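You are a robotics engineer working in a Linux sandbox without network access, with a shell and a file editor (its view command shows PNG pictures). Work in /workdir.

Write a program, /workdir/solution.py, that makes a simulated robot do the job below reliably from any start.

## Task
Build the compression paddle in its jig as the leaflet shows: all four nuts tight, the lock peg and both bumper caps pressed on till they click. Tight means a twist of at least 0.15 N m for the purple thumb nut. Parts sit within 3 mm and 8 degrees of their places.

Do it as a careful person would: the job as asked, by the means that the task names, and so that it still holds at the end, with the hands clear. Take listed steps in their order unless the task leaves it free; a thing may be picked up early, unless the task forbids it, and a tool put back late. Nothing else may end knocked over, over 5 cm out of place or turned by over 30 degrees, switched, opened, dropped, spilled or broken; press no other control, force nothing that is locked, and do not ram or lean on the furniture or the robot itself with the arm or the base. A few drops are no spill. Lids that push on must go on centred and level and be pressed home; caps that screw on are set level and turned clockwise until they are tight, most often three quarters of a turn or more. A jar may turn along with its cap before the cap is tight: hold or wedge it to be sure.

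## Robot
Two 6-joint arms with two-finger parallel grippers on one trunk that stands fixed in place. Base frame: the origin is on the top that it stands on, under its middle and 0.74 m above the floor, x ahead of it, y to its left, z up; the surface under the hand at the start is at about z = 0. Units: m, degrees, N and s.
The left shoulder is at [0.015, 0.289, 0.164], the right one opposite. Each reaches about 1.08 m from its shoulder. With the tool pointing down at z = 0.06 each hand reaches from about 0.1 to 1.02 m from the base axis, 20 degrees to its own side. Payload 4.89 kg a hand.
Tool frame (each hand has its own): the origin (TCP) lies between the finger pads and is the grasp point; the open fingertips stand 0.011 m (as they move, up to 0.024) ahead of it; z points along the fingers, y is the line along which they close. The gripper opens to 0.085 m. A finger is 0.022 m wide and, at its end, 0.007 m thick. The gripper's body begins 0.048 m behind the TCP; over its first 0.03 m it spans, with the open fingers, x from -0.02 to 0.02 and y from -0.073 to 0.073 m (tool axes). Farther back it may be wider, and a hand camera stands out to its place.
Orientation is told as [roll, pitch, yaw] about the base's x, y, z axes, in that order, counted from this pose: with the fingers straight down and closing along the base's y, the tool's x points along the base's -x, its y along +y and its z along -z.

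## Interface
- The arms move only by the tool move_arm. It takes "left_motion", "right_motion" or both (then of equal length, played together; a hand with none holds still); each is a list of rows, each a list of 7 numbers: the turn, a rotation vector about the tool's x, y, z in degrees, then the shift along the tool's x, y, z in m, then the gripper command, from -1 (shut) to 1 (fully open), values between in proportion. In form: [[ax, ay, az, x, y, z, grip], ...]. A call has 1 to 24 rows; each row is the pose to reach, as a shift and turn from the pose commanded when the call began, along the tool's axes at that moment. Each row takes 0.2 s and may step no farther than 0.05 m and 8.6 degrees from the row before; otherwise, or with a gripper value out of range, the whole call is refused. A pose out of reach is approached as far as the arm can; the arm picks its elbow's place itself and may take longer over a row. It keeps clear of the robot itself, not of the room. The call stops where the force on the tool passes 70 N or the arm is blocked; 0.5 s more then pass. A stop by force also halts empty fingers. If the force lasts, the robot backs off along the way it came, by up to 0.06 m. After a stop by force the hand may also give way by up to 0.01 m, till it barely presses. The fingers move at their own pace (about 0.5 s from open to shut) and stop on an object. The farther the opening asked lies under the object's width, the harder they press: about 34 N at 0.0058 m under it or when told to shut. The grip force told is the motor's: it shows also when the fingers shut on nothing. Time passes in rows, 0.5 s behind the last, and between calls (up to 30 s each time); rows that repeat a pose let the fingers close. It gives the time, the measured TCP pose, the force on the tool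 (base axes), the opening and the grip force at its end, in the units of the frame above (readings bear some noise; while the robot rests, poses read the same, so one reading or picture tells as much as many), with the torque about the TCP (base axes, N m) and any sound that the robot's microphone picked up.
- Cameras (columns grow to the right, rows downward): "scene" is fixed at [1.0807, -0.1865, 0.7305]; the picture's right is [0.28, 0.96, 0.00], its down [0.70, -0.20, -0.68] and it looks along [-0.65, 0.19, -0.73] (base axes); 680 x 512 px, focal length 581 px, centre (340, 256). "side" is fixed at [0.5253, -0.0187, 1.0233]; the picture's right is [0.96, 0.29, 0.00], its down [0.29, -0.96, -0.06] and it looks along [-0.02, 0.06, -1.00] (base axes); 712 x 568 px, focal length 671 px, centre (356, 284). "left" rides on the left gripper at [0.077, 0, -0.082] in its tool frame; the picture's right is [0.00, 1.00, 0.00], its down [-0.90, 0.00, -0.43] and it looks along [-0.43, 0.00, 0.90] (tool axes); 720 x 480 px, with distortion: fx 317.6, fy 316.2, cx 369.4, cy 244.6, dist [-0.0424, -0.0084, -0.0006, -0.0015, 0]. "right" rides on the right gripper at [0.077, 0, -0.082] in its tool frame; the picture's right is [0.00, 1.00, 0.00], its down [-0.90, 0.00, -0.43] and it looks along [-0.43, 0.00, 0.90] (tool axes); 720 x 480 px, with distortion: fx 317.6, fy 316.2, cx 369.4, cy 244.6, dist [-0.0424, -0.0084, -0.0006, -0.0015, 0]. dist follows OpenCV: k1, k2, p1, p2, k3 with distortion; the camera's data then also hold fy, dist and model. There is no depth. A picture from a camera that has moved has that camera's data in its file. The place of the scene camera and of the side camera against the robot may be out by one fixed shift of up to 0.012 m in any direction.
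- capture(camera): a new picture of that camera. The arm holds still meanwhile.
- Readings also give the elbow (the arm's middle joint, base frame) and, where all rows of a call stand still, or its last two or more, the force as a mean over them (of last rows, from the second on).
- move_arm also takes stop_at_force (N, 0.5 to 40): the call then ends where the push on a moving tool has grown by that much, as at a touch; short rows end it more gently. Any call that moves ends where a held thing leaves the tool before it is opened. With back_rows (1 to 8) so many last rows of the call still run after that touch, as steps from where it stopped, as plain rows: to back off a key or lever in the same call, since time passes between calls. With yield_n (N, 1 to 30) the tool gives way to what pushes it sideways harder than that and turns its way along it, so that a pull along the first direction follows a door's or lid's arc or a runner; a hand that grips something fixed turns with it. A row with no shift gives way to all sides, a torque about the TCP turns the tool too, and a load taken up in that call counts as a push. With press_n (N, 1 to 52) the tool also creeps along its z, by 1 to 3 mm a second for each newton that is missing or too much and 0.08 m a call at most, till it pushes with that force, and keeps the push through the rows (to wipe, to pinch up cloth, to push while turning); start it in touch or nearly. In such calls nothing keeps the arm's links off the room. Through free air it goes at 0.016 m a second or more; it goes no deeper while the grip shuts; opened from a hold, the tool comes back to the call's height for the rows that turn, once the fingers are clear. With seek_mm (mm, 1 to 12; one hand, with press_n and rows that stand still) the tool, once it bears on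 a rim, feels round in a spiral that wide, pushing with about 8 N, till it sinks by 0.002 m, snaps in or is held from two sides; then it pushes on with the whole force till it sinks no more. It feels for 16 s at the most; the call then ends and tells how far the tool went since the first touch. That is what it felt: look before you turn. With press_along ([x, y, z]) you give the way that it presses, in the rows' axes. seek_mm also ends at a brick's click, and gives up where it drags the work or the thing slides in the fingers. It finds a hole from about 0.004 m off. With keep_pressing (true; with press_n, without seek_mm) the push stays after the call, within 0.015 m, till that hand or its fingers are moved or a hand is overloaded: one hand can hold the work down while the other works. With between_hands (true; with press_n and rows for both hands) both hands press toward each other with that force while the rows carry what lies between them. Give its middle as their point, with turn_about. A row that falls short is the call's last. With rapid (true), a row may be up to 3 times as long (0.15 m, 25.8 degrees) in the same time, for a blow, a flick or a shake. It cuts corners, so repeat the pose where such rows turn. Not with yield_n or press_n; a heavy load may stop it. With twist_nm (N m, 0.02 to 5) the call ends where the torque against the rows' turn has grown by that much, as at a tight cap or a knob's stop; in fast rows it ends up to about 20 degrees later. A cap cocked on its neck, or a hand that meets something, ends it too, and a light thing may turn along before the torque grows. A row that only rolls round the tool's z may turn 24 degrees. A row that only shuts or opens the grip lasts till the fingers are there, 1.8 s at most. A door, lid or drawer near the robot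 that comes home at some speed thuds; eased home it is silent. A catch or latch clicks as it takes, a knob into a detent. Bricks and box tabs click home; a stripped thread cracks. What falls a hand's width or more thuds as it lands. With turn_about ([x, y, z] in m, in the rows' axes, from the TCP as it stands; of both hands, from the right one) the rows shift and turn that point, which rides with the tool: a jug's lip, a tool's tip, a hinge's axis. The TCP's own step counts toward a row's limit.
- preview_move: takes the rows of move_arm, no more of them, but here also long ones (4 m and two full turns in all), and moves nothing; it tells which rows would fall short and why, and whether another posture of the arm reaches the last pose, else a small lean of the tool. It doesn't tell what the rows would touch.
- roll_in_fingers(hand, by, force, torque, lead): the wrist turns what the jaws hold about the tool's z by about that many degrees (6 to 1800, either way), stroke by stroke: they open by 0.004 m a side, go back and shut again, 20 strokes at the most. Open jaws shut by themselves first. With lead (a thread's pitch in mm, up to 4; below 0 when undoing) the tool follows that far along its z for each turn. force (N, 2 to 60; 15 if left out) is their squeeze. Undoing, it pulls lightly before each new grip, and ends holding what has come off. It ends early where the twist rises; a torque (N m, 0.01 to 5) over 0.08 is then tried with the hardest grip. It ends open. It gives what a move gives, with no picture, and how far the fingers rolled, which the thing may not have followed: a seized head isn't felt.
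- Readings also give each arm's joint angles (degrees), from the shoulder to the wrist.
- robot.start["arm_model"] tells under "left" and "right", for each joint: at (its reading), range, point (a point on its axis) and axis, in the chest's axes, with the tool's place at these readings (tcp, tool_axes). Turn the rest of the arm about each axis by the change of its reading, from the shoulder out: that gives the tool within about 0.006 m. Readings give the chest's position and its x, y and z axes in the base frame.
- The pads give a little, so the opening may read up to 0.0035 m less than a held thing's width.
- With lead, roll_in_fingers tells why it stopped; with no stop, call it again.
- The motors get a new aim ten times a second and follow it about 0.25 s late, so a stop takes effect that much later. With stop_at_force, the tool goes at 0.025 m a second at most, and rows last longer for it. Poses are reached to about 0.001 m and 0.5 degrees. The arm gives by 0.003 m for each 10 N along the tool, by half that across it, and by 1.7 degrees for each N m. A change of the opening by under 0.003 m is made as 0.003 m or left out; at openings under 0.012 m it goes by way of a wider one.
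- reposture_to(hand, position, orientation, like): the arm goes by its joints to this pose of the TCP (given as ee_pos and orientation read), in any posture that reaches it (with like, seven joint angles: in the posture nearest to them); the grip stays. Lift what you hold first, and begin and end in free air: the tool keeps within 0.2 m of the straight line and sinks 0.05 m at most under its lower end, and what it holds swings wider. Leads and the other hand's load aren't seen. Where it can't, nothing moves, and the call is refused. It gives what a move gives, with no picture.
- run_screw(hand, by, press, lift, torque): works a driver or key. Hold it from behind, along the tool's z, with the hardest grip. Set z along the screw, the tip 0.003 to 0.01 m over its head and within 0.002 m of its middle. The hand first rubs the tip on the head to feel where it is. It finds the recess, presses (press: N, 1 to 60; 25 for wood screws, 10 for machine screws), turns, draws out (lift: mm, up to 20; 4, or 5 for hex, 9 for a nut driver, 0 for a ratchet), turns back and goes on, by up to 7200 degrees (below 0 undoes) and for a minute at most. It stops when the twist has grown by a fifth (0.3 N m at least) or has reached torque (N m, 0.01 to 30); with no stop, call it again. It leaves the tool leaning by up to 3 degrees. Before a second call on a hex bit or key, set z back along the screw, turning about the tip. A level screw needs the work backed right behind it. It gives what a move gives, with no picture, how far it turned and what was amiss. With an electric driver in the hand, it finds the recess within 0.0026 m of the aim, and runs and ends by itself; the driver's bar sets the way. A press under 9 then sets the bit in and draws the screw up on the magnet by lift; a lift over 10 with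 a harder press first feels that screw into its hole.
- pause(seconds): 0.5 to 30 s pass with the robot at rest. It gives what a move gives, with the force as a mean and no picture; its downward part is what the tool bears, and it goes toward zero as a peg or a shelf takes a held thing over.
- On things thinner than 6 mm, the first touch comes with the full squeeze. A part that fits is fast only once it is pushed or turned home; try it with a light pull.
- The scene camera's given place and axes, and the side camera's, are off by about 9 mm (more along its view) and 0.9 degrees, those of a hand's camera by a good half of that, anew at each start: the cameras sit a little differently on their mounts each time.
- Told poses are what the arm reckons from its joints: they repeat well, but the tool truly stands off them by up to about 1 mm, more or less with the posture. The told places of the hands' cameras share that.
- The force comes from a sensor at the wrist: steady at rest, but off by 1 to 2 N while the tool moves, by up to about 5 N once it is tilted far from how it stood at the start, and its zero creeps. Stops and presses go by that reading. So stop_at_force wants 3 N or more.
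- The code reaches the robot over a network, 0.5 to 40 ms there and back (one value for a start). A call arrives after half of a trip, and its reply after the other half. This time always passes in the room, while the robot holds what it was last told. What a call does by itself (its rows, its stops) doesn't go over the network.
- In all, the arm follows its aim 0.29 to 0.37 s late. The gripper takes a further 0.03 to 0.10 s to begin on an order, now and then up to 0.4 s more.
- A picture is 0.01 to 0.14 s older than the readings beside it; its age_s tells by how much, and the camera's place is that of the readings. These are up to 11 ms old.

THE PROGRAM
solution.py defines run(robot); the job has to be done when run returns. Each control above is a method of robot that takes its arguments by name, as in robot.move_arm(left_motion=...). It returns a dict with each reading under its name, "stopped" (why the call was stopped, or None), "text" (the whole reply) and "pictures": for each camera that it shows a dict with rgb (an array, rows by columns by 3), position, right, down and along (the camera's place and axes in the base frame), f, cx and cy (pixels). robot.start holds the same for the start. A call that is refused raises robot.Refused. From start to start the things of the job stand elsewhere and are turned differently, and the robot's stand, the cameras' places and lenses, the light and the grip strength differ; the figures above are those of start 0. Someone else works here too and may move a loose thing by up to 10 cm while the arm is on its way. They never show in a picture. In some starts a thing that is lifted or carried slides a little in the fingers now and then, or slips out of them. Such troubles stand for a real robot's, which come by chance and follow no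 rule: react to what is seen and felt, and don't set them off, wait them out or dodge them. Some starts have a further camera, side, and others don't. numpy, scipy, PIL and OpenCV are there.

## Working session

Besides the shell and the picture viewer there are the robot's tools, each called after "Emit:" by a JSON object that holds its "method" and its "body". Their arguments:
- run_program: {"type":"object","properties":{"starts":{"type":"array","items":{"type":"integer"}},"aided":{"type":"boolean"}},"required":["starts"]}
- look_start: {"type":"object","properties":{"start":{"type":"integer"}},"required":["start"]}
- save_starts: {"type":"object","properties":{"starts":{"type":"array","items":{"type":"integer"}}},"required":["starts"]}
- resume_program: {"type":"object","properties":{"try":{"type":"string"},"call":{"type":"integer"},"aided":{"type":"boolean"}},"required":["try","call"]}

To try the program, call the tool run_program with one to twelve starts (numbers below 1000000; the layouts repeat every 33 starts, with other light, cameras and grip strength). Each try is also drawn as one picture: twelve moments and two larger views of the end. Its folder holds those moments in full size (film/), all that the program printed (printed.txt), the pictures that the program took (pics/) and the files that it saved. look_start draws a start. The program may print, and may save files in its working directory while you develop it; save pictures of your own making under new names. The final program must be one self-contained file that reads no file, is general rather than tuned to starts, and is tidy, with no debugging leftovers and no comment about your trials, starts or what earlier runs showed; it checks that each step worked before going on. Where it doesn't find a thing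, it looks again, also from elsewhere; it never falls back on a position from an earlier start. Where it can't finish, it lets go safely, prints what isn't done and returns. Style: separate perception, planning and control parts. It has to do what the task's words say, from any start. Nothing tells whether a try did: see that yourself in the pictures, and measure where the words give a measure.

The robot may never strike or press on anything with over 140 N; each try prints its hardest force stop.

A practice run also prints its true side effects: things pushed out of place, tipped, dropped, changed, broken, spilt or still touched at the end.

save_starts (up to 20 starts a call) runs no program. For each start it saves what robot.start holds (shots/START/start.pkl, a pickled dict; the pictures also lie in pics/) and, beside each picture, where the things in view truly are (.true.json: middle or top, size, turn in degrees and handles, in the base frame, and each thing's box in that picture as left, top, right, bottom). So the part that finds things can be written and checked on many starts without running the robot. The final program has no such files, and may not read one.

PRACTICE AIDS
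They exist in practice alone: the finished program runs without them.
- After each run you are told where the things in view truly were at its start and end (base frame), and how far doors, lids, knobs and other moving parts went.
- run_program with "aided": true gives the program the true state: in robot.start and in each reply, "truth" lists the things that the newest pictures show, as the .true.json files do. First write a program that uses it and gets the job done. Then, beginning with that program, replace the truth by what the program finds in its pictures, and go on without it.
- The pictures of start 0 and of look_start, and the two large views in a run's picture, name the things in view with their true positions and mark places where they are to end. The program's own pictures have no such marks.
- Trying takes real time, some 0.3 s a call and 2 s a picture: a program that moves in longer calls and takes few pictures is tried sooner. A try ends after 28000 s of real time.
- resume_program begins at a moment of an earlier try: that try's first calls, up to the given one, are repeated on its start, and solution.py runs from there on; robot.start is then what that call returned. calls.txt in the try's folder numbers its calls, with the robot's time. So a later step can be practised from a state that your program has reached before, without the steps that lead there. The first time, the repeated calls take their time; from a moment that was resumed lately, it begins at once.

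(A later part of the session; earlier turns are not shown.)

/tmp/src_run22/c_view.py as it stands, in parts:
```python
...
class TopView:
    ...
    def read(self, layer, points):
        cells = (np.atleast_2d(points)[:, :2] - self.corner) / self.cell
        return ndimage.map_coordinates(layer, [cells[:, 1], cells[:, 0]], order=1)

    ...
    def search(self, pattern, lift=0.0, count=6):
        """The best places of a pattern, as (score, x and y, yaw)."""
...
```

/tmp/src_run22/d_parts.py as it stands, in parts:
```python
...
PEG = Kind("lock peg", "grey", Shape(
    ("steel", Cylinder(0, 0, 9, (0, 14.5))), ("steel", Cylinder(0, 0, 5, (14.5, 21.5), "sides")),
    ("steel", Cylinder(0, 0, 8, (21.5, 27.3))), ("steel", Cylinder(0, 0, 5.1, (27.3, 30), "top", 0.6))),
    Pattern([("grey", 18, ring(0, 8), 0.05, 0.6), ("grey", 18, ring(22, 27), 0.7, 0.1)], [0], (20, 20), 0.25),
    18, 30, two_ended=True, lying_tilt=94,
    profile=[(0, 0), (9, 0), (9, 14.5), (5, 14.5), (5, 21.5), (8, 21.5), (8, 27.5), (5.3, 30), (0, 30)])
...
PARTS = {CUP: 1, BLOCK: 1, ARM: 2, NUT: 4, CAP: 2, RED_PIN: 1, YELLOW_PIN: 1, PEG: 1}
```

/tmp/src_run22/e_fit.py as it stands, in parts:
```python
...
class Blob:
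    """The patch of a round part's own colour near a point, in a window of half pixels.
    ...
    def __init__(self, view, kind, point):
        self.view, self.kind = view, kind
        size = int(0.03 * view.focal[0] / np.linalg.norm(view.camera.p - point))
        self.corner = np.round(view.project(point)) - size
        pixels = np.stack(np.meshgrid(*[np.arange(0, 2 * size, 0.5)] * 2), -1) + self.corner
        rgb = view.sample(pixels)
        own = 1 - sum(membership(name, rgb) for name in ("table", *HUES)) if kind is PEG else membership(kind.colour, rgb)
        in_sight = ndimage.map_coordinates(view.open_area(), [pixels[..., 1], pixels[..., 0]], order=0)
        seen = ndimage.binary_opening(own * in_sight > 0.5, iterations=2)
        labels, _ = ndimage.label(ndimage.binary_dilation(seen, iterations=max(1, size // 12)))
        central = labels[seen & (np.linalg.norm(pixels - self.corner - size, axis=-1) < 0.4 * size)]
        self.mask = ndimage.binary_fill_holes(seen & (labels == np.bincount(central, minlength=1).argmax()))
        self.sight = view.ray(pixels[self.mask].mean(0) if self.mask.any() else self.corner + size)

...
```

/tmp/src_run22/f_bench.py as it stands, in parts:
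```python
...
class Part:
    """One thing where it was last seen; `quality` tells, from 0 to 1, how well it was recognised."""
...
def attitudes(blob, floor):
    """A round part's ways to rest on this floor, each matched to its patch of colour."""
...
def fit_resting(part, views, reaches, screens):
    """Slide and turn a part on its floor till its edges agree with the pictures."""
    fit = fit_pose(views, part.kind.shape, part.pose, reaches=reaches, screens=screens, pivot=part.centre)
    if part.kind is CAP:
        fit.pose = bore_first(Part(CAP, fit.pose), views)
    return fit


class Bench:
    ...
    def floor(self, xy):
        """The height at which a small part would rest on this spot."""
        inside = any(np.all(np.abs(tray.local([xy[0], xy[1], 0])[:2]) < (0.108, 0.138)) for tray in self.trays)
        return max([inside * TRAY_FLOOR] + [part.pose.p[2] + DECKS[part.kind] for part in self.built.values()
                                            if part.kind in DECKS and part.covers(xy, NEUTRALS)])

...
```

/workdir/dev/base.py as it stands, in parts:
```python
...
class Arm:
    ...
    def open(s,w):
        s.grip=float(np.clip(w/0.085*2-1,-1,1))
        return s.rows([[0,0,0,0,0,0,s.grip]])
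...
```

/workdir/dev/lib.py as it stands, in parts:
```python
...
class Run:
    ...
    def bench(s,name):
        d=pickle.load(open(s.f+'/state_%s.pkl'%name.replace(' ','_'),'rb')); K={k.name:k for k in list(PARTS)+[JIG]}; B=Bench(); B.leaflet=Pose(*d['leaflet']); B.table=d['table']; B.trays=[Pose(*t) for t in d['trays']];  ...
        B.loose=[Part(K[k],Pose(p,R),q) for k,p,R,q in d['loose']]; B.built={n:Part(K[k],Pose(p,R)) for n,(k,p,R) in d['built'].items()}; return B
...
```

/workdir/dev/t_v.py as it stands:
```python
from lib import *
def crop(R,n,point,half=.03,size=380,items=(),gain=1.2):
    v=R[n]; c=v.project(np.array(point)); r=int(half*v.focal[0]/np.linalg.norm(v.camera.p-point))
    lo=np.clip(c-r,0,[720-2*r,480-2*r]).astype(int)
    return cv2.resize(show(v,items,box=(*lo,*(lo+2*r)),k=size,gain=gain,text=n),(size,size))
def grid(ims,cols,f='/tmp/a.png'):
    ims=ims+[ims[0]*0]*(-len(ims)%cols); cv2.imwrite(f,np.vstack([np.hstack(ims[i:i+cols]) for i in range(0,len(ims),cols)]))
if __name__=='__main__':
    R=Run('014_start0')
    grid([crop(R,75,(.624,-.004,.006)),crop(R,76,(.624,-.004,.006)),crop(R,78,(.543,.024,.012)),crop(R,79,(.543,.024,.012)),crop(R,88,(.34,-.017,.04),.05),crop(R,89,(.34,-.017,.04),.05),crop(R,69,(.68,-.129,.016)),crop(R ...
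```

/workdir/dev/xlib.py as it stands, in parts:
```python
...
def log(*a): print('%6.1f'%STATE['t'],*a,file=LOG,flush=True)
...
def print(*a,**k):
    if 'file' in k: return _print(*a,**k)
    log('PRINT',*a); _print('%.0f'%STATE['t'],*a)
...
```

View /tmp/a.png

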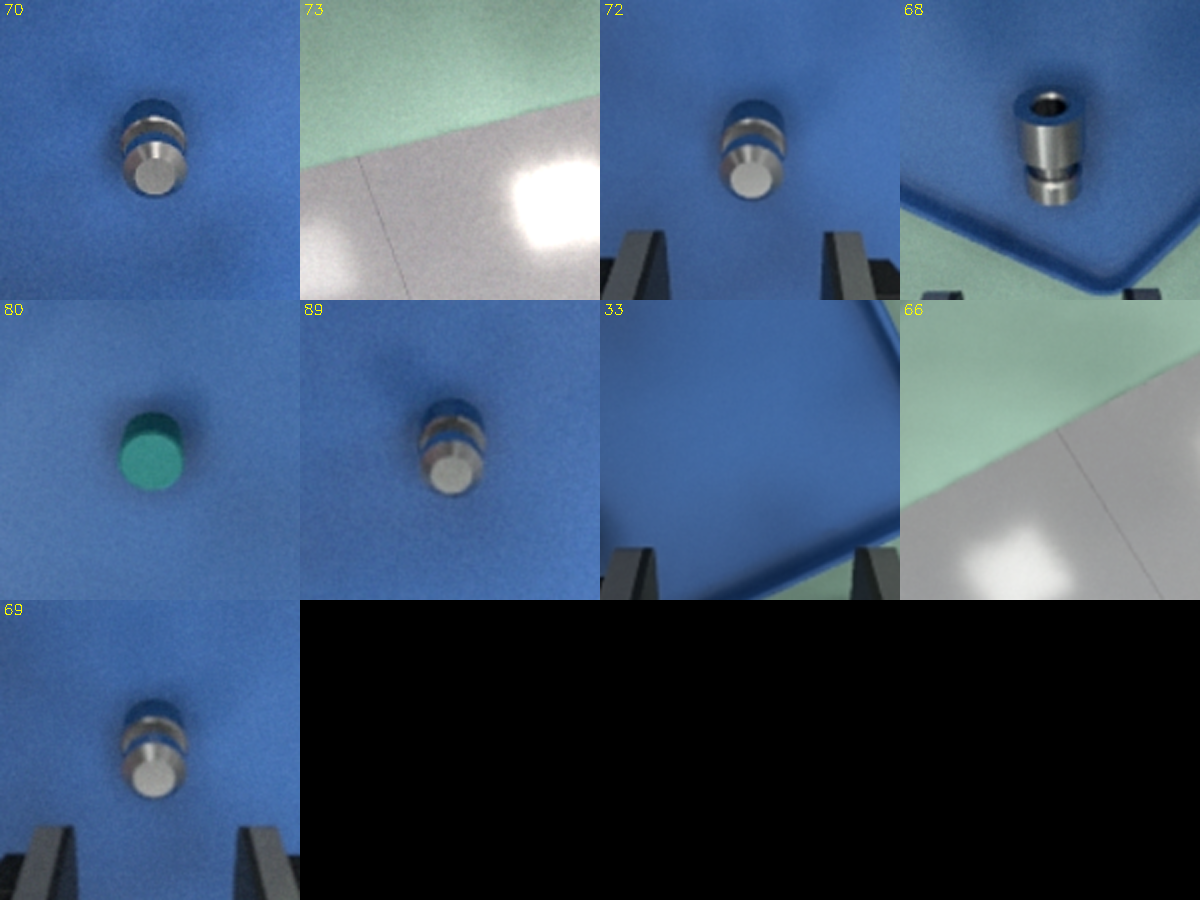

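```bash
cd /workdir; python3 - <<'E'
p='src/e_fit.py'; s=open(p).read()
s=s.replace("iterations=max(1, size // 12)))","iterations=max(1, size // (6 if kind is PEG else 12))))")
open(p,'w').write(s)
E
cd dev; cat > t_round.py <<'E'
from t_v import *
import re,collections
D=collections.defaultdict(list); K={k.name:k for k in PARTS}
for f in sorted(glob.glob('/workdir/runs/%s_start*/log.txt'%sys.argv[1])):
    run=f.split('/')[-2]; R=Run(run)
    for l in open(f):
        if m:=re.search(r'STEP (.*) loose',l): step=m[1]; B=R.bench(step)
        if m:=re.search(r'look (\d+) (\S*)',l): n=int(m[1])
        if m:=re.search(r'recognised (?:NONE for )?(%s) \[(.*?)\].*true-est \[(.*?)\].*tilt (\d+)'%sys.argv[2],l):
            c=np.array(m[2].split(),float)/1000; d=np.array(m[3].split(),float)/1000
            if np.linalg.norm(d)>.01: continue
            kind=K[m[1]]; v=R[n]; blob=Blob(v,kind,np.r_[c[:2],.016]); fits=attitudes(blob,B.floor(c)); o=[round(x.share,2) for x in fits]
            e=[round(fit_resting(Part(kind,x.pose),[v],(4,3,2),B.screens).share,2) for x in fits] if kind is not PEG else []
            t=int(m[4]); i=1 if 45<t<135 else 2 if t>135 and kind is PEG else 0
            D[kind.name,i].append((o[i],max(o[:i]+o[i+1:]),e[i] if e else 0,max(e[:i]+e[i+1:]) if e else 0,run[9:]+':%d'%n))
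for k,v in D.items():
    a=np.array([x[:4] for x in v]); print(k,len(v),'overlap true min/med',a[:,0].min(),np.median(a[:,0]),'wrong max',a[:,1].max(),'margin min %.2f'%(a[:,0]-a[:,1]).min(),'| edge min/med',a[:,2].min(),np.median(a[:,2]),'wrong max',a[:,3].max(),'margin min %.2f'%(a[:,2]-a[:,3]).min())
    print('    ',[tuple(map(str,x)) for x in sorted(v,key=lambda x:x[2] or x[0])[:3]])
E
(python3 t_round.py 022 'lock peg|red pin|yellow pin' > /tmp/a.txt & python3 t_round.py 022 'cap|nut' > /tmp/b.txt; wait); cat /tmp/a.txt /tmp/b.txt
```

```text
('yellow pin', 0) 26 overlap true min/med 0.81 0.87 wrong max 0.7 margin min 0.17 | edge min/med 0.85 0.955 wrong max 0.51 margin min 0.41
     [('0.86', '0.65', '0.85', '0.44', '2:77'), ('0.81', '0.64', '0.85', '0.29', '3:57'), ('0.81', '0.64', '0.88', '0.36', '3:56')]
('red pin', 0) 24 overlap true min/med 0.54 0.78 wrong max 0.63 margin min 0.12 | edge min/med 0.56 0.82 wrong max 0.46 margin min 0.38
     [('0.54', '0.42', '0.56', '0.18', '2:82'), ('0.61', '0.49', '0.6', '0.2', '16:66'), ('0.66', '0.53', '0.65', '0.21', '3:62')]
('lock peg', 1) 42 overlap true min/med 0.71 0.87 wrong max 0.52 margin min 0.27 | edge min/med 0.0 0.0 wrong max 0.0 margin min 0.00
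     [('0.71', '0.44', '0', '0', '14:65'), ('0.76', '0.46', '0', '0', '16:72'), ('0.76', '0.43', '0', '0', '6:67')]
('lock peg', 0) 26 overlap true min/med 0.78 0.83 wrong max 0.61 margin min 0.22 | edge min/med 0.0 0.0 wrong max 0.0 margin min 0.00
     [('0.78', '0.55', '0', '0', '11:72'), ('0.79', '0.52', '0', '0', '14:69'), ('0.79', '0.53', '0', '0', '16:74')]
('yellow pin', 1) 2 overlap true min/med 0.93 0.935 wrong max 0.77 margin min 0.16 | edge min/med 0.77 0.8049999999999999 wrong max 0.55 margin min 0.29
     [('0.94', '0.43', '0.77', '0.11', '12:69'), ('0.93', '0.77', '0.84', '0.55', '12:70')]
('nut', 0) 133 overlap true min/med 0.65 0.84 wrong max 0.91 margin min -0.06 | edge min/med 0.6 0.77 wrong max 0.41 margin min 0.36
     [('0.86', '0.84', '0.6', '0.18', '11:51'), ('0.65', '0.64', '0.62', '0.24', '8:49'), ('0.85', '0.8', '0.65', '0.21', '17:52')]
('cap', 0) 123 overlap true min/med 0.74 0.96 wrong max 0.95 margin min -0.08 | edge min/med 0.48 0.9 wrong max 0.82 margin min -0.01
     [('0.75', '0.82', '0.48', '0.31', '19:80'), ('0.77', '0.83', '0.52', '0.31', '3:83'), ('0.79', '0.85', '0.53', '0.2', '3:78')]
```

```bash
cd /workdir; wc -l src/*.py; cat dev/x.sh; cat dev/none.py; cat dev/e12.py
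```

```text
   15 src/0_head.py
   85 src/a_geometry.py
  196 src/b_shapes.py
   59 src/bb_colour.py
  156 src/c_view.py
  133 src/d_parts.py
  179 src/e_fit.py
  264 src/f_bench.py
  105 src/g_arm.py
  351 src/gg_room.py
  113 src/h_control.py
  360 src/i_job.py
 2016 total
#!/bin/bash
cat /workdir/src/*.py /workdir/dev/xlib.py "$1" > /workdir/solution.py; python3 -c "compile(open('/workdir/solution.py').read(),'s','exec')"

def run(robot):
    try: restore(robot,'014_start0','lock peg').run()
    except Exception: log(traceback.format_exc()); raise
```

```bash
cd /workdir; cat src/h_control.py
```

```text
# ---------------------------------------------------------------------------
# Control: one hand
# ---------------------------------------------------------------------------
ROW_SHIFT, ROW_TURN, ROWS_PER_CALL = 0.04, 7.5, 24
TOUCH = 6.0
OVERSHOOT = 4 * MM


def fingers_down(position, yaw):
    return Pose(position, turn(UP, yaw) @ FINGERS_DOWN)


class Hand:
    """Moves one arm. `pose` is where the tool is, `aim` where it was last told to be."""

    def __init__(self, robot, side):
        self.robot, self.side = robot, side
        self.arm, self.lens = Linkage(robot.start, side), Lens()
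        self.clicks = self.rolled = 0
        self.read(robot.start)
        self.aim, self.grip = self.pose, self.opening

    def read(self, reply):
        def told(name):
            return np.array(reply[f"{self.side}_{name}"], float)

        axes = Rotation.from_euler("xyz", told("orientation"), degrees=True).as_matrix() @ FINGERS_DOWN
        self.pose, self.opening = Pose(told("ee_pos"), axes), float(told("grip_width"))
        self.squeezes = told("grip_force") > 8
        self.clicks += bool(re.search("heard:.*(snap|click)", reply.get("text", "")))
        return reply

    def play(self, poses, **options):
        """One call through the given poses; tells whether it ran to its end."""
        command = float(np.clip(2 * self.grip / FULL_OPENING - 1, -1, 1))
        steps = [self.aim.inverse() @ pose for pose in poses]
        rows = [[*Rotation.from_matrix(s.R).as_rotvec(degrees=True).tolist(), *s.p.tolist(), command] for s in steps]
        stopped = self.read(self.robot.move_arm(**{self.side + "_motion": rows}, **options))["stopped"]
        lag = np.r_[self.pose.p - poses[-1].p, Rotation.from_matrix(self.pose.R @ poses[-1].R.T).as_rotvec()]
        if stopped or not self.is_at(poses[-1]):
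            self.aim = self.pose
        else:
            self.aim = poses[-1].nudged(0.4 * lag) if np.linalg.norm(steps[-1].p) > 0.02 else poses[-1]
        return not stopped

    def is_at(self, pose):
        return np.linalg.norm(self.pose.p - pose.p) < 2 * MM and self.pose.angle_to(pose) < 2

    def follow(self, *goals, pace=ROW_SHIFT, **options):
        """Go in straight lines through the goals; tells whether the last one was reached."""
        for way in (goals, goals[-1:]):
            poses = [self.aim]
            for goal in way:
                if np.linalg.norm(goal.p - poses[-1].p) > 0.01 * MM or goal.angle_to(poses[-1]) > 0.01:
                    poses += self.arm.line(poses[-1], goal, pace, ROW_TURN) + [goal] * (1 if goal is goals[-1] else 2)
            for first in range(1, len(poses), ROWS_PER_CALL):
                if not self.play(poses[first:first + ROWS_PER_CALL], **options):
                    return False
            if self.is_at(goals[-1]) or options or np.linalg.norm(self.pose.p - goals[-1].p) > 0.02:
                break
        return self.is_at(goals[-1])

    def approach(self, goal):
        """Go straight to the goal unless something is touched on the way."""
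        return self.follow(goal, pace=0.005, stop_at_force=TOUCH)

    def lower(self, goal, slow_from):
        """Go down to a touch that is expected at the goal; tells how much higher the tool has stopped."""
        if self.approach(goal.raised(slow_from)):
            self.follow(goal.raised(-OVERSHOOT), pace=0.002, stop_at_force=TOUCH)
        return self.pose.p[2] - goal.p[2]

    def lift(self, height):
        self.follow(self.aim.raised(height), pace=0.015)

        self.grip = opening
        self.play([self.aim])

    def holds(self, width):
        return self.squeezes and abs(self.opening + 1 * MM - width) < 3.5 * MM

    def press(self, force, direction):
        self.play([self.aim] * 5, press_n=force, press_along=(direction @ self.aim.R).tolist())

    def screw(self, degrees, torque, pitch):
        """Turn a nut clockwise in the fingers; tells whether the twist reached the torque."""
        reply = self.read(self.robot.roll_in_fingers(hand=self.side, by=degrees, force=15, torque=torque, lead=pitch))
        self.aim, self.grip = self.pose, self.opening
        self.rolled += reply["fingers rolled"]
        return "twist" in (reply["stopped"] or "")

    def unfold(self):
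        """Bring a wrist that is flipped over into the usual posture."""
        if self.arm.flipped:
            self.follow(self.pose.at_height(0.45))
            self.arm.flipped = False
            goal = self.arm.pose(self.pose.p + 0.1 * X_AXIS, -UP, 0)
            like = [float(angle) for angle in self.arm.posture(goal.p, -UP).joints(0)]
            self.read(self.robot.reposture_to(hand=self.side, position=goal.p.tolist(),
                                              orientation=[0, 0, goal.yaw + 180], like=like))
            self.aim = self.pose

    def links(self):
        """Capsules round the arm and its hand as they stand."""
        hand = self.pose.at([0, 0, -0.12]), self.pose.p, 0.06
        return self.arm.posture(self.pose.p, self.pose.R[:, 2]).links() + [hand]

    def look(self):
        picture = self.robot.capture(camera=self.side)["pictures"][self.side]
        return View(picture, self.pose, self.opening, self.lens)
```

```bash
cd /workdir; cat src/i_job.py
```

```text
# ---------------------------------------------------------------------------
# The job
# ---------------------------------------------------------------------------
SURVEY_HEIGHT, SURVEY_TURNS = 0.36, (0, 40, -40)
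SURVEY = ((0.56, -0.14, -45), (0.44, -0.02, -135), (0.33, 0.15, -135), (0.27, 0.2, -45), (0.36, 0.02, 45))  # x, y, yaw
CALIBRATION = ((-150, 0.14, 0, 0), (-100, 0.10, -0.04, 0.04), (-50, 0.08, -0.03, 0), (0, 0.08, 0, 0),
               (50, 0.14, -0.02, 0.02), (100, 0.10, -0.04, -0.04), (150, 0.08, -0.03, 0))  # roll, height, shift
WORK_AREA = (0.4, -0.03)
ATTEMPTS = 8
SEAT_TOLERANCE = 2.5 * MM
NUT_TORQUE, NUT_PITCH = 0.25, 1.0
PRESS_FORCES = range(10, 51, 5)


class Setback(Exception):
    """Something went wrong that a fresh attempt may mend."""


class Job:
    """The left hand builds the paddle; the right one, whose arm would brush the leaflet, keeps out of the way."""

    def __init__(self, robot):
        self.robot, self.troubles = robot, (Setback, robot.Refused)
        self.hand, self.idle = Hand(robot, "left"), Hand(robot, "right")
        self.bench, self.to_do = Bench(), list(STEPS)
        self.grasp = self.load = self.seated = None
        self.work_views, self.looks, self.tried, self.barred = [], [], [], []

    # --- travelling --------------------------------------------------------

    def room(self, but=None):
        return Room(self.hand.arm, self.bench, self.idle.links(), but)

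    def planner(self, but=None, now=None):
        return Planner(self.room(but), now or self.hand.aim, self.barred)

    def check_load(self):
        if self.load and not self.hand.squeezes:
            raise Setback("the part left the fingers")

    def go(self, goal, opening=None):
        """Travel to the goal by a clear way, with the load or with the fingers this far open."""
        hand = self.hand
        widest = self.grasp.width if self.load else max(opening, hand.opening)
        route = goal and self.room().route(hand.aim, goal, widest, self.load)
        if not route and not self.load and hand.opening > opening + 3 * MM:
            hand.set_grip(opening)
            route = goal and self.room().route(hand.aim, goal, opening)
        if not route:
            raise Setback("there is no clear way")
        if not self.load:
            hand.grip = opening
        arrived = hand.follow(*route, pace=0.03 if self.load else ROW_SHIFT)
        self.check_load()
        if not arrived:
            self.barred.append(goal)
            raise Setback("the arm did not get there")
        if not self.load and abs(hand.opening - opening) > 3 * MM:
            hand.set_grip(opening)

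    def go_clear(self):
        """Take the empty hand high over the jig."""
        self.go(self.hand.arm.pose(self.bench.jig.p + UP * SURVEY_HEIGHT, -UP, 0), FULL_OPENING)

    # --- looking -----------------------------------------------------------

    def survey(self, turned):
        hand, views = self.hand, []
        for x, y, yaw in SURVEY:
            pose = fingers_down((x, y, SURVEY_HEIGHT), yaw + turned)
            if abs(hand.arm.roll(pose)) < ROLL_LIMIT:
                hand.grip = FULL_OPENING
                hand.follow(hand.aim.at_height(SURVEY_HEIGHT), pose)
                views.append(hand.look())
        return views

    def measure_camera(self, views):
        """Look at the jig from all sides to learn the camera's true place; tells whether the pictures agree."""
        hand, jig, close = self.hand, self.bench.built[JIG.name], []
        for roll, height, *shift in CALIBRATION:
            pose = hand.arm.pose(jig.pose.p + UP * height, -UP, roll) @ Pose((*shift, 0))
            if self.room().gap(pose, FULL_OPENING) >= AMPLE_GAP:
                self.go(pose, FULL_OPENING)
                close.append(hand.look())
        fit = calibrate(views + close, jig.pose)
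        jig.pose = fit.pose
        return fit.share > LEAST_SHARE

    def prepare(self):
        """Clear the right arm away, find the jig, measure the camera on it, and map the bench."""
        bench, idle, views = self.bench, self.idle, []
        idle.follow(idle.aim.at_height(max(SURVEY_HEIGHT, idle.aim.p[2])), idle.arm.parked())
        self.hand.unfold()
        for turned in SURVEY_TURNS:
            views += self.survey(turned)
            self.hand.lens.gain = table_gain([view.raw for view in views])
            bench.find_jig(views, WORK_AREA, 0.4)
            bench.find_leaflet(views, WORK_AREA, 0.48)
            if bench.built and bench.leaflet and self.measure_camera(views):
                bench.find_leaflet(views, WORK_AREA, 0.48)
                bench.find_furnishings(views, (WORK_AREA[0] - 0.05, WORK_AREA[1]), 0.52)
                bench.update(views, WORK_AREA, 0.44)
                return
        raise Setback("the jig and its leaflet were not found")

    def look_at(self, point, distance=0.085, then=None):
        """A picture of the point, from another side than the earlier ones of this step."""
        earlier = [tool for target, tool in self.looks if flat_distance(target, point) < 0.03]
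        pose = self.room().viewpoint(point, self.hand.aim, distance, earlier, then)
        self.looks += [(point, pose)] if pose else []
        self.go(pose, FULL_OPENING)
        return self.hand.look()

    def look_round(self, point):
        """Look from some height, from two sides, at all that lies round the point."""
        point = np.r_[point[:2], 0.01]
        self.bench.update([self.look_at(point, 0.17) for _ in range(2)], point, 0.19)

    def search(self, kind):
        """Look over the whole bench, and closer at the jig and the trays, till a loose part of this kind is known."""
        bench = self.bench
        for turned in SURVEY_TURNS:
            for place in (None, bench.jig, *bench.trays):
                if any(part.kind is kind for part in bench.loose):
                    return
                if place:
                    self.look_round(place.p)
                else:
                    self.go_clear()
                    bench.update(self.survey(turned), WORK_AREA, 0.44)

    def choose(self, kind):
        """The loose part of this kind that is likeliest to come easily."""
        def drawbacks(part):
            tries = sum(flat_distance(part.centre, spot) < 0.01 for spot in self.tried)
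            if kind is PEG:
                return 0.1 * tries - part.quality
            return tries, not part.upright, flat_distance(part.centre, self.bench.jig.p)

        self.search(kind)
        parts = [part for part in self.bench.loose if part.kind is kind]
        if not parts:
            raise Setback(f"no {kind.name} was found")
        return min(parts, key=drawbacks)

    def inspect(self, step):
        """Look at the work, from further sides if need be; tells whether the step's part is seen where it was put."""
        bench = self.bench
        for _ in range(2):
            self.work_views = [self.look_at(bench.jig.at([0, 0, 0.04]), 0.11) for _ in range(2)]
            bench.follow_jig(self.work_views)
            for name, part in bench.built.items():
                if name != step.name and part.kind in (CUP, BLOCK, ARM):
                    bench.refit(name, self.work_views)
            if bench.refit(step.name, self.work_views):
                return True
        return False

    # --- fetching ----------------------------------------------------------

    def plan(self, step, part, now=None):
        transfer = self.planner(part, now).plan(part, step)
        if transfer is None:
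            raise Setback("there is no room to take the part")
        return transfer

    def close_in(self, step, part):
        """Look at a part from two sides, ending over it; returns its next transfer, or None if it has moved."""
        bench, hand = self.bench, self.hand
        draft = self.planner(part).plan(part, step)
        ahead = draft and draft.grasp.tool
        first = self.look_at(part.centre, then=ahead)
        seen = bench.recognise(part, first)
        if seen is None:
            bench.forget(part)
            self.look_round(part.centre)
            return None
        grasp = self.plan(step, seen, ahead).grasp
        self.go(grasp.tool.raised(HOVER), grasp.opening)
        second = hand.look()
        part = bench.recognise(seen, second) or seen
        if part not in bench.loose or flat_distance(part.centre, seen.centre) > 3 * MM:
            return None
        bench.sharpen(part, [first, second])
        return self.plan(step, part)

    def pick(self, grasp):
        hand, part = self.hand, grasp.part
        self.go(grasp.tool.raised(HOVER), grasp.opening)
        reached = hand.approach(grasp.tool)
        if reached:
            hand.set_grip(grasp.width - (5 if part.kind is CUP else 7) * MM)
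        if not (reached and hand.holds(grasp.width)):
            self.barred.append(grasp.tool)
            raise Setback("the fingers missed the part" if reached else "the fingers met something")
        self.bench.forget(part)
        self.grasp, self.load = grasp, Part(part.kind, grasp.held)
        hand.lift(HOVER)
        self.check_load()

    def let_go(self):
        self.hand.set_grip(self.grasp.opening)
        self.load = None
        self.hand.lift(HOVER)

    def set_down(self, goal):
        """Put the load on a free spot; returns it as a loose part."""
        tool, part = goal @ self.load.pose.inverse(), Part(self.load.kind, goal)
        self.go(tool.raised(HOVER / 2))
        self.hand.lower(tool, 5 * MM)
        self.bench.loose.append(part)
        self.let_go()
        return part

    def fetch(self, step):
        """Get a part into the fingers so that it can go to its seat, moving it or turning it over first if need be."""
        part = None
        for _ in range(8):
            part = part or self.choose(step.kind)
            self.tried.append(part.centre)
            transfer, part = self.close_in(step, part), None
            if transfer:
                self.pick(transfer.grasp)
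                if transfer.final:
                    return transfer
                part = self.set_down(transfer.goal)
        raise Setback("the part could not be taken")

    # --- putting in --------------------------------------------------------

    def insert(self, step, transfer):
        """Lower the load into its seat, aiming by a last look at the work."""
        hand, bench = self.hand, self.bench
        tool = step.seat(bench).inverse() @ transfer.goal @ self.load.pose.inverse()
        hand.clicks = hand.rolled = 0
        for _ in range(3):
            self.go((step.seat(bench) @ tool).raised(step.entry + 0.015))
            view = hand.look()
            in_the_way = [(step.kind.shape, view.tool @ self.load.pose)]
            if bench.follow_jig([view], in_the_way):
                self.work_views = []
                continue
            for base in step.bases:
                bench.refit(base, self.work_views + [view], in_the_way)
            self.seated = (step.seat(bench) @ tool).raised(step.rest)
            excess = hand.lower(self.seated, step.entry - step.rest + 4 * MM)
            self.check_load()
            if abs(excess) < SEAT_TOLERANCE or hand.clicks:
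                bench.built[step.name] = Part(step.kind, step.seat(bench).raised(step.rest))
                return
            hand.lift(0.015)
        raise Setback("the part does not go in")

    def screw_down(self, step):
        """Run the nut down its stud till it is tight."""
        hand, turns = self.hand, step.rest / MM / NUT_PITCH
        if not self.load:
            self.go(self.seated.raised(HOVER), self.grasp.opening)
            hand.approach(self.seated)
        self.load = None
        tight = any(hand.screw(720, NUT_TORQUE, NUT_PITCH) for _ in range(int(turns / 2) + 1))
        hand.lift(HOVER)
        if not tight or hand.rolled < (turns - 2) * 360:
            raise Setback("the nut does not run down tight")

    def press_home(self, step):
        """Push on the part's top with shut fingers, harder and harder, till it clicks."""
        hand = self.hand
        if self.load:
            self.let_go()
        if hand.clicks:
            return
        top = step.seat(self.bench).p + UP * (step.kind.height + fingertip_reach(0))
        tool = Pose(top, self.seated.R)
        self.go(tool.raised(HOVER - step.kind.height), 0.0)
        if hand.lower(tool, step.rest + 5 * MM) > -SEAT_TOLERANCE:
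            for force in PRESS_FORCES:
                if not hand.clicks:
                    hand.press(force, step.push(self.bench))
        hand.follow(tool.raised(HOVER - step.kind.height), pace=0.015)
        if not hand.clicks:
            raise Setback("the part does not click")

    def secure(self, step):
        """Finish off a part that is in its seat. The torque, a click or else a look shows that it is home."""
        if step.rest:
            (self.screw_down if step.kind is NUT else self.press_home)(step)
            self.bench.built[step.name].pose = step.seat(self.bench)
        elif self.load:
            self.let_go()
        if not self.inspect(step) and not step.rest:
            raise Setback("the part is not seen in its seat")

    # --- the whole job -----------------------------------------------------

    def empty_hand(self):
        """Set down what is held, on a free spot or else where it was taken, or draw the empty fingers back."""
        hand = self.hand
        if self.load and hand.squeezes:
            transfer = self.planner().to_free_spot(self.grasp, self.to_do[0], hand.pose.p)
            self.set_down(transfer.goal if transfer else self.grasp.part.pose)
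            return
        self.load = None
        if hand.squeezes:
            hand.set_grip(min(hand.opening + 0.01, FULL_OPENING))
        hand.lift(max(0.0, 0.11 - hand.aim.p[2]))

    def recover(self, step):
        """Empty the hand and take a fresh look at the place where things went wrong."""
        spot, held = self.hand.pose.p, self.load and self.hand.squeezes
        self.empty_hand()
        if step.name in self.bench.built:
            if self.inspect(step):
                return
            del self.bench.built[step.name]
        if not held:
            self.look_round(spot)

    def do(self, step):
        self.looks, self.tried, self.barred = [], [], []
        for attempt in range(ATTEMPTS):
            try:
                if attempt:
                    self.recover(step)
                if step.name not in self.bench.built:
                    self.insert(step, self.fetch(step))
                self.secure(step)
                return
            except self.troubles as trouble:
                print(f"{step.name}: {trouble}")
        raise Setback(f"the {step.name} did not succeed in {ATTEMPTS} attempts")

    def finish(self):
        """Leave the bench with the hand empty and clear."""
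        try:
            self.empty_hand()
            if self.bench.built:
                self.go_clear()
        except self.troubles:
            if self.load:
                self.hand.lower(self.hand.aim.at_height(0.0), 0.0)
                self.let_go()
        print("Not done: " + ", ".join(step.name for step in self.to_do) if self.to_do else "The paddle is built.")

    def run(self):
        try:
            self.prepare()
            while self.to_do:
                self.do(self.to_do[0])
                self.to_do.pop(0)
        except self.troubles as trouble:
            print(f"Stopping: {trouble}")
        finally:
            self.finish()


def run(robot):
    Job(robot).run()
```

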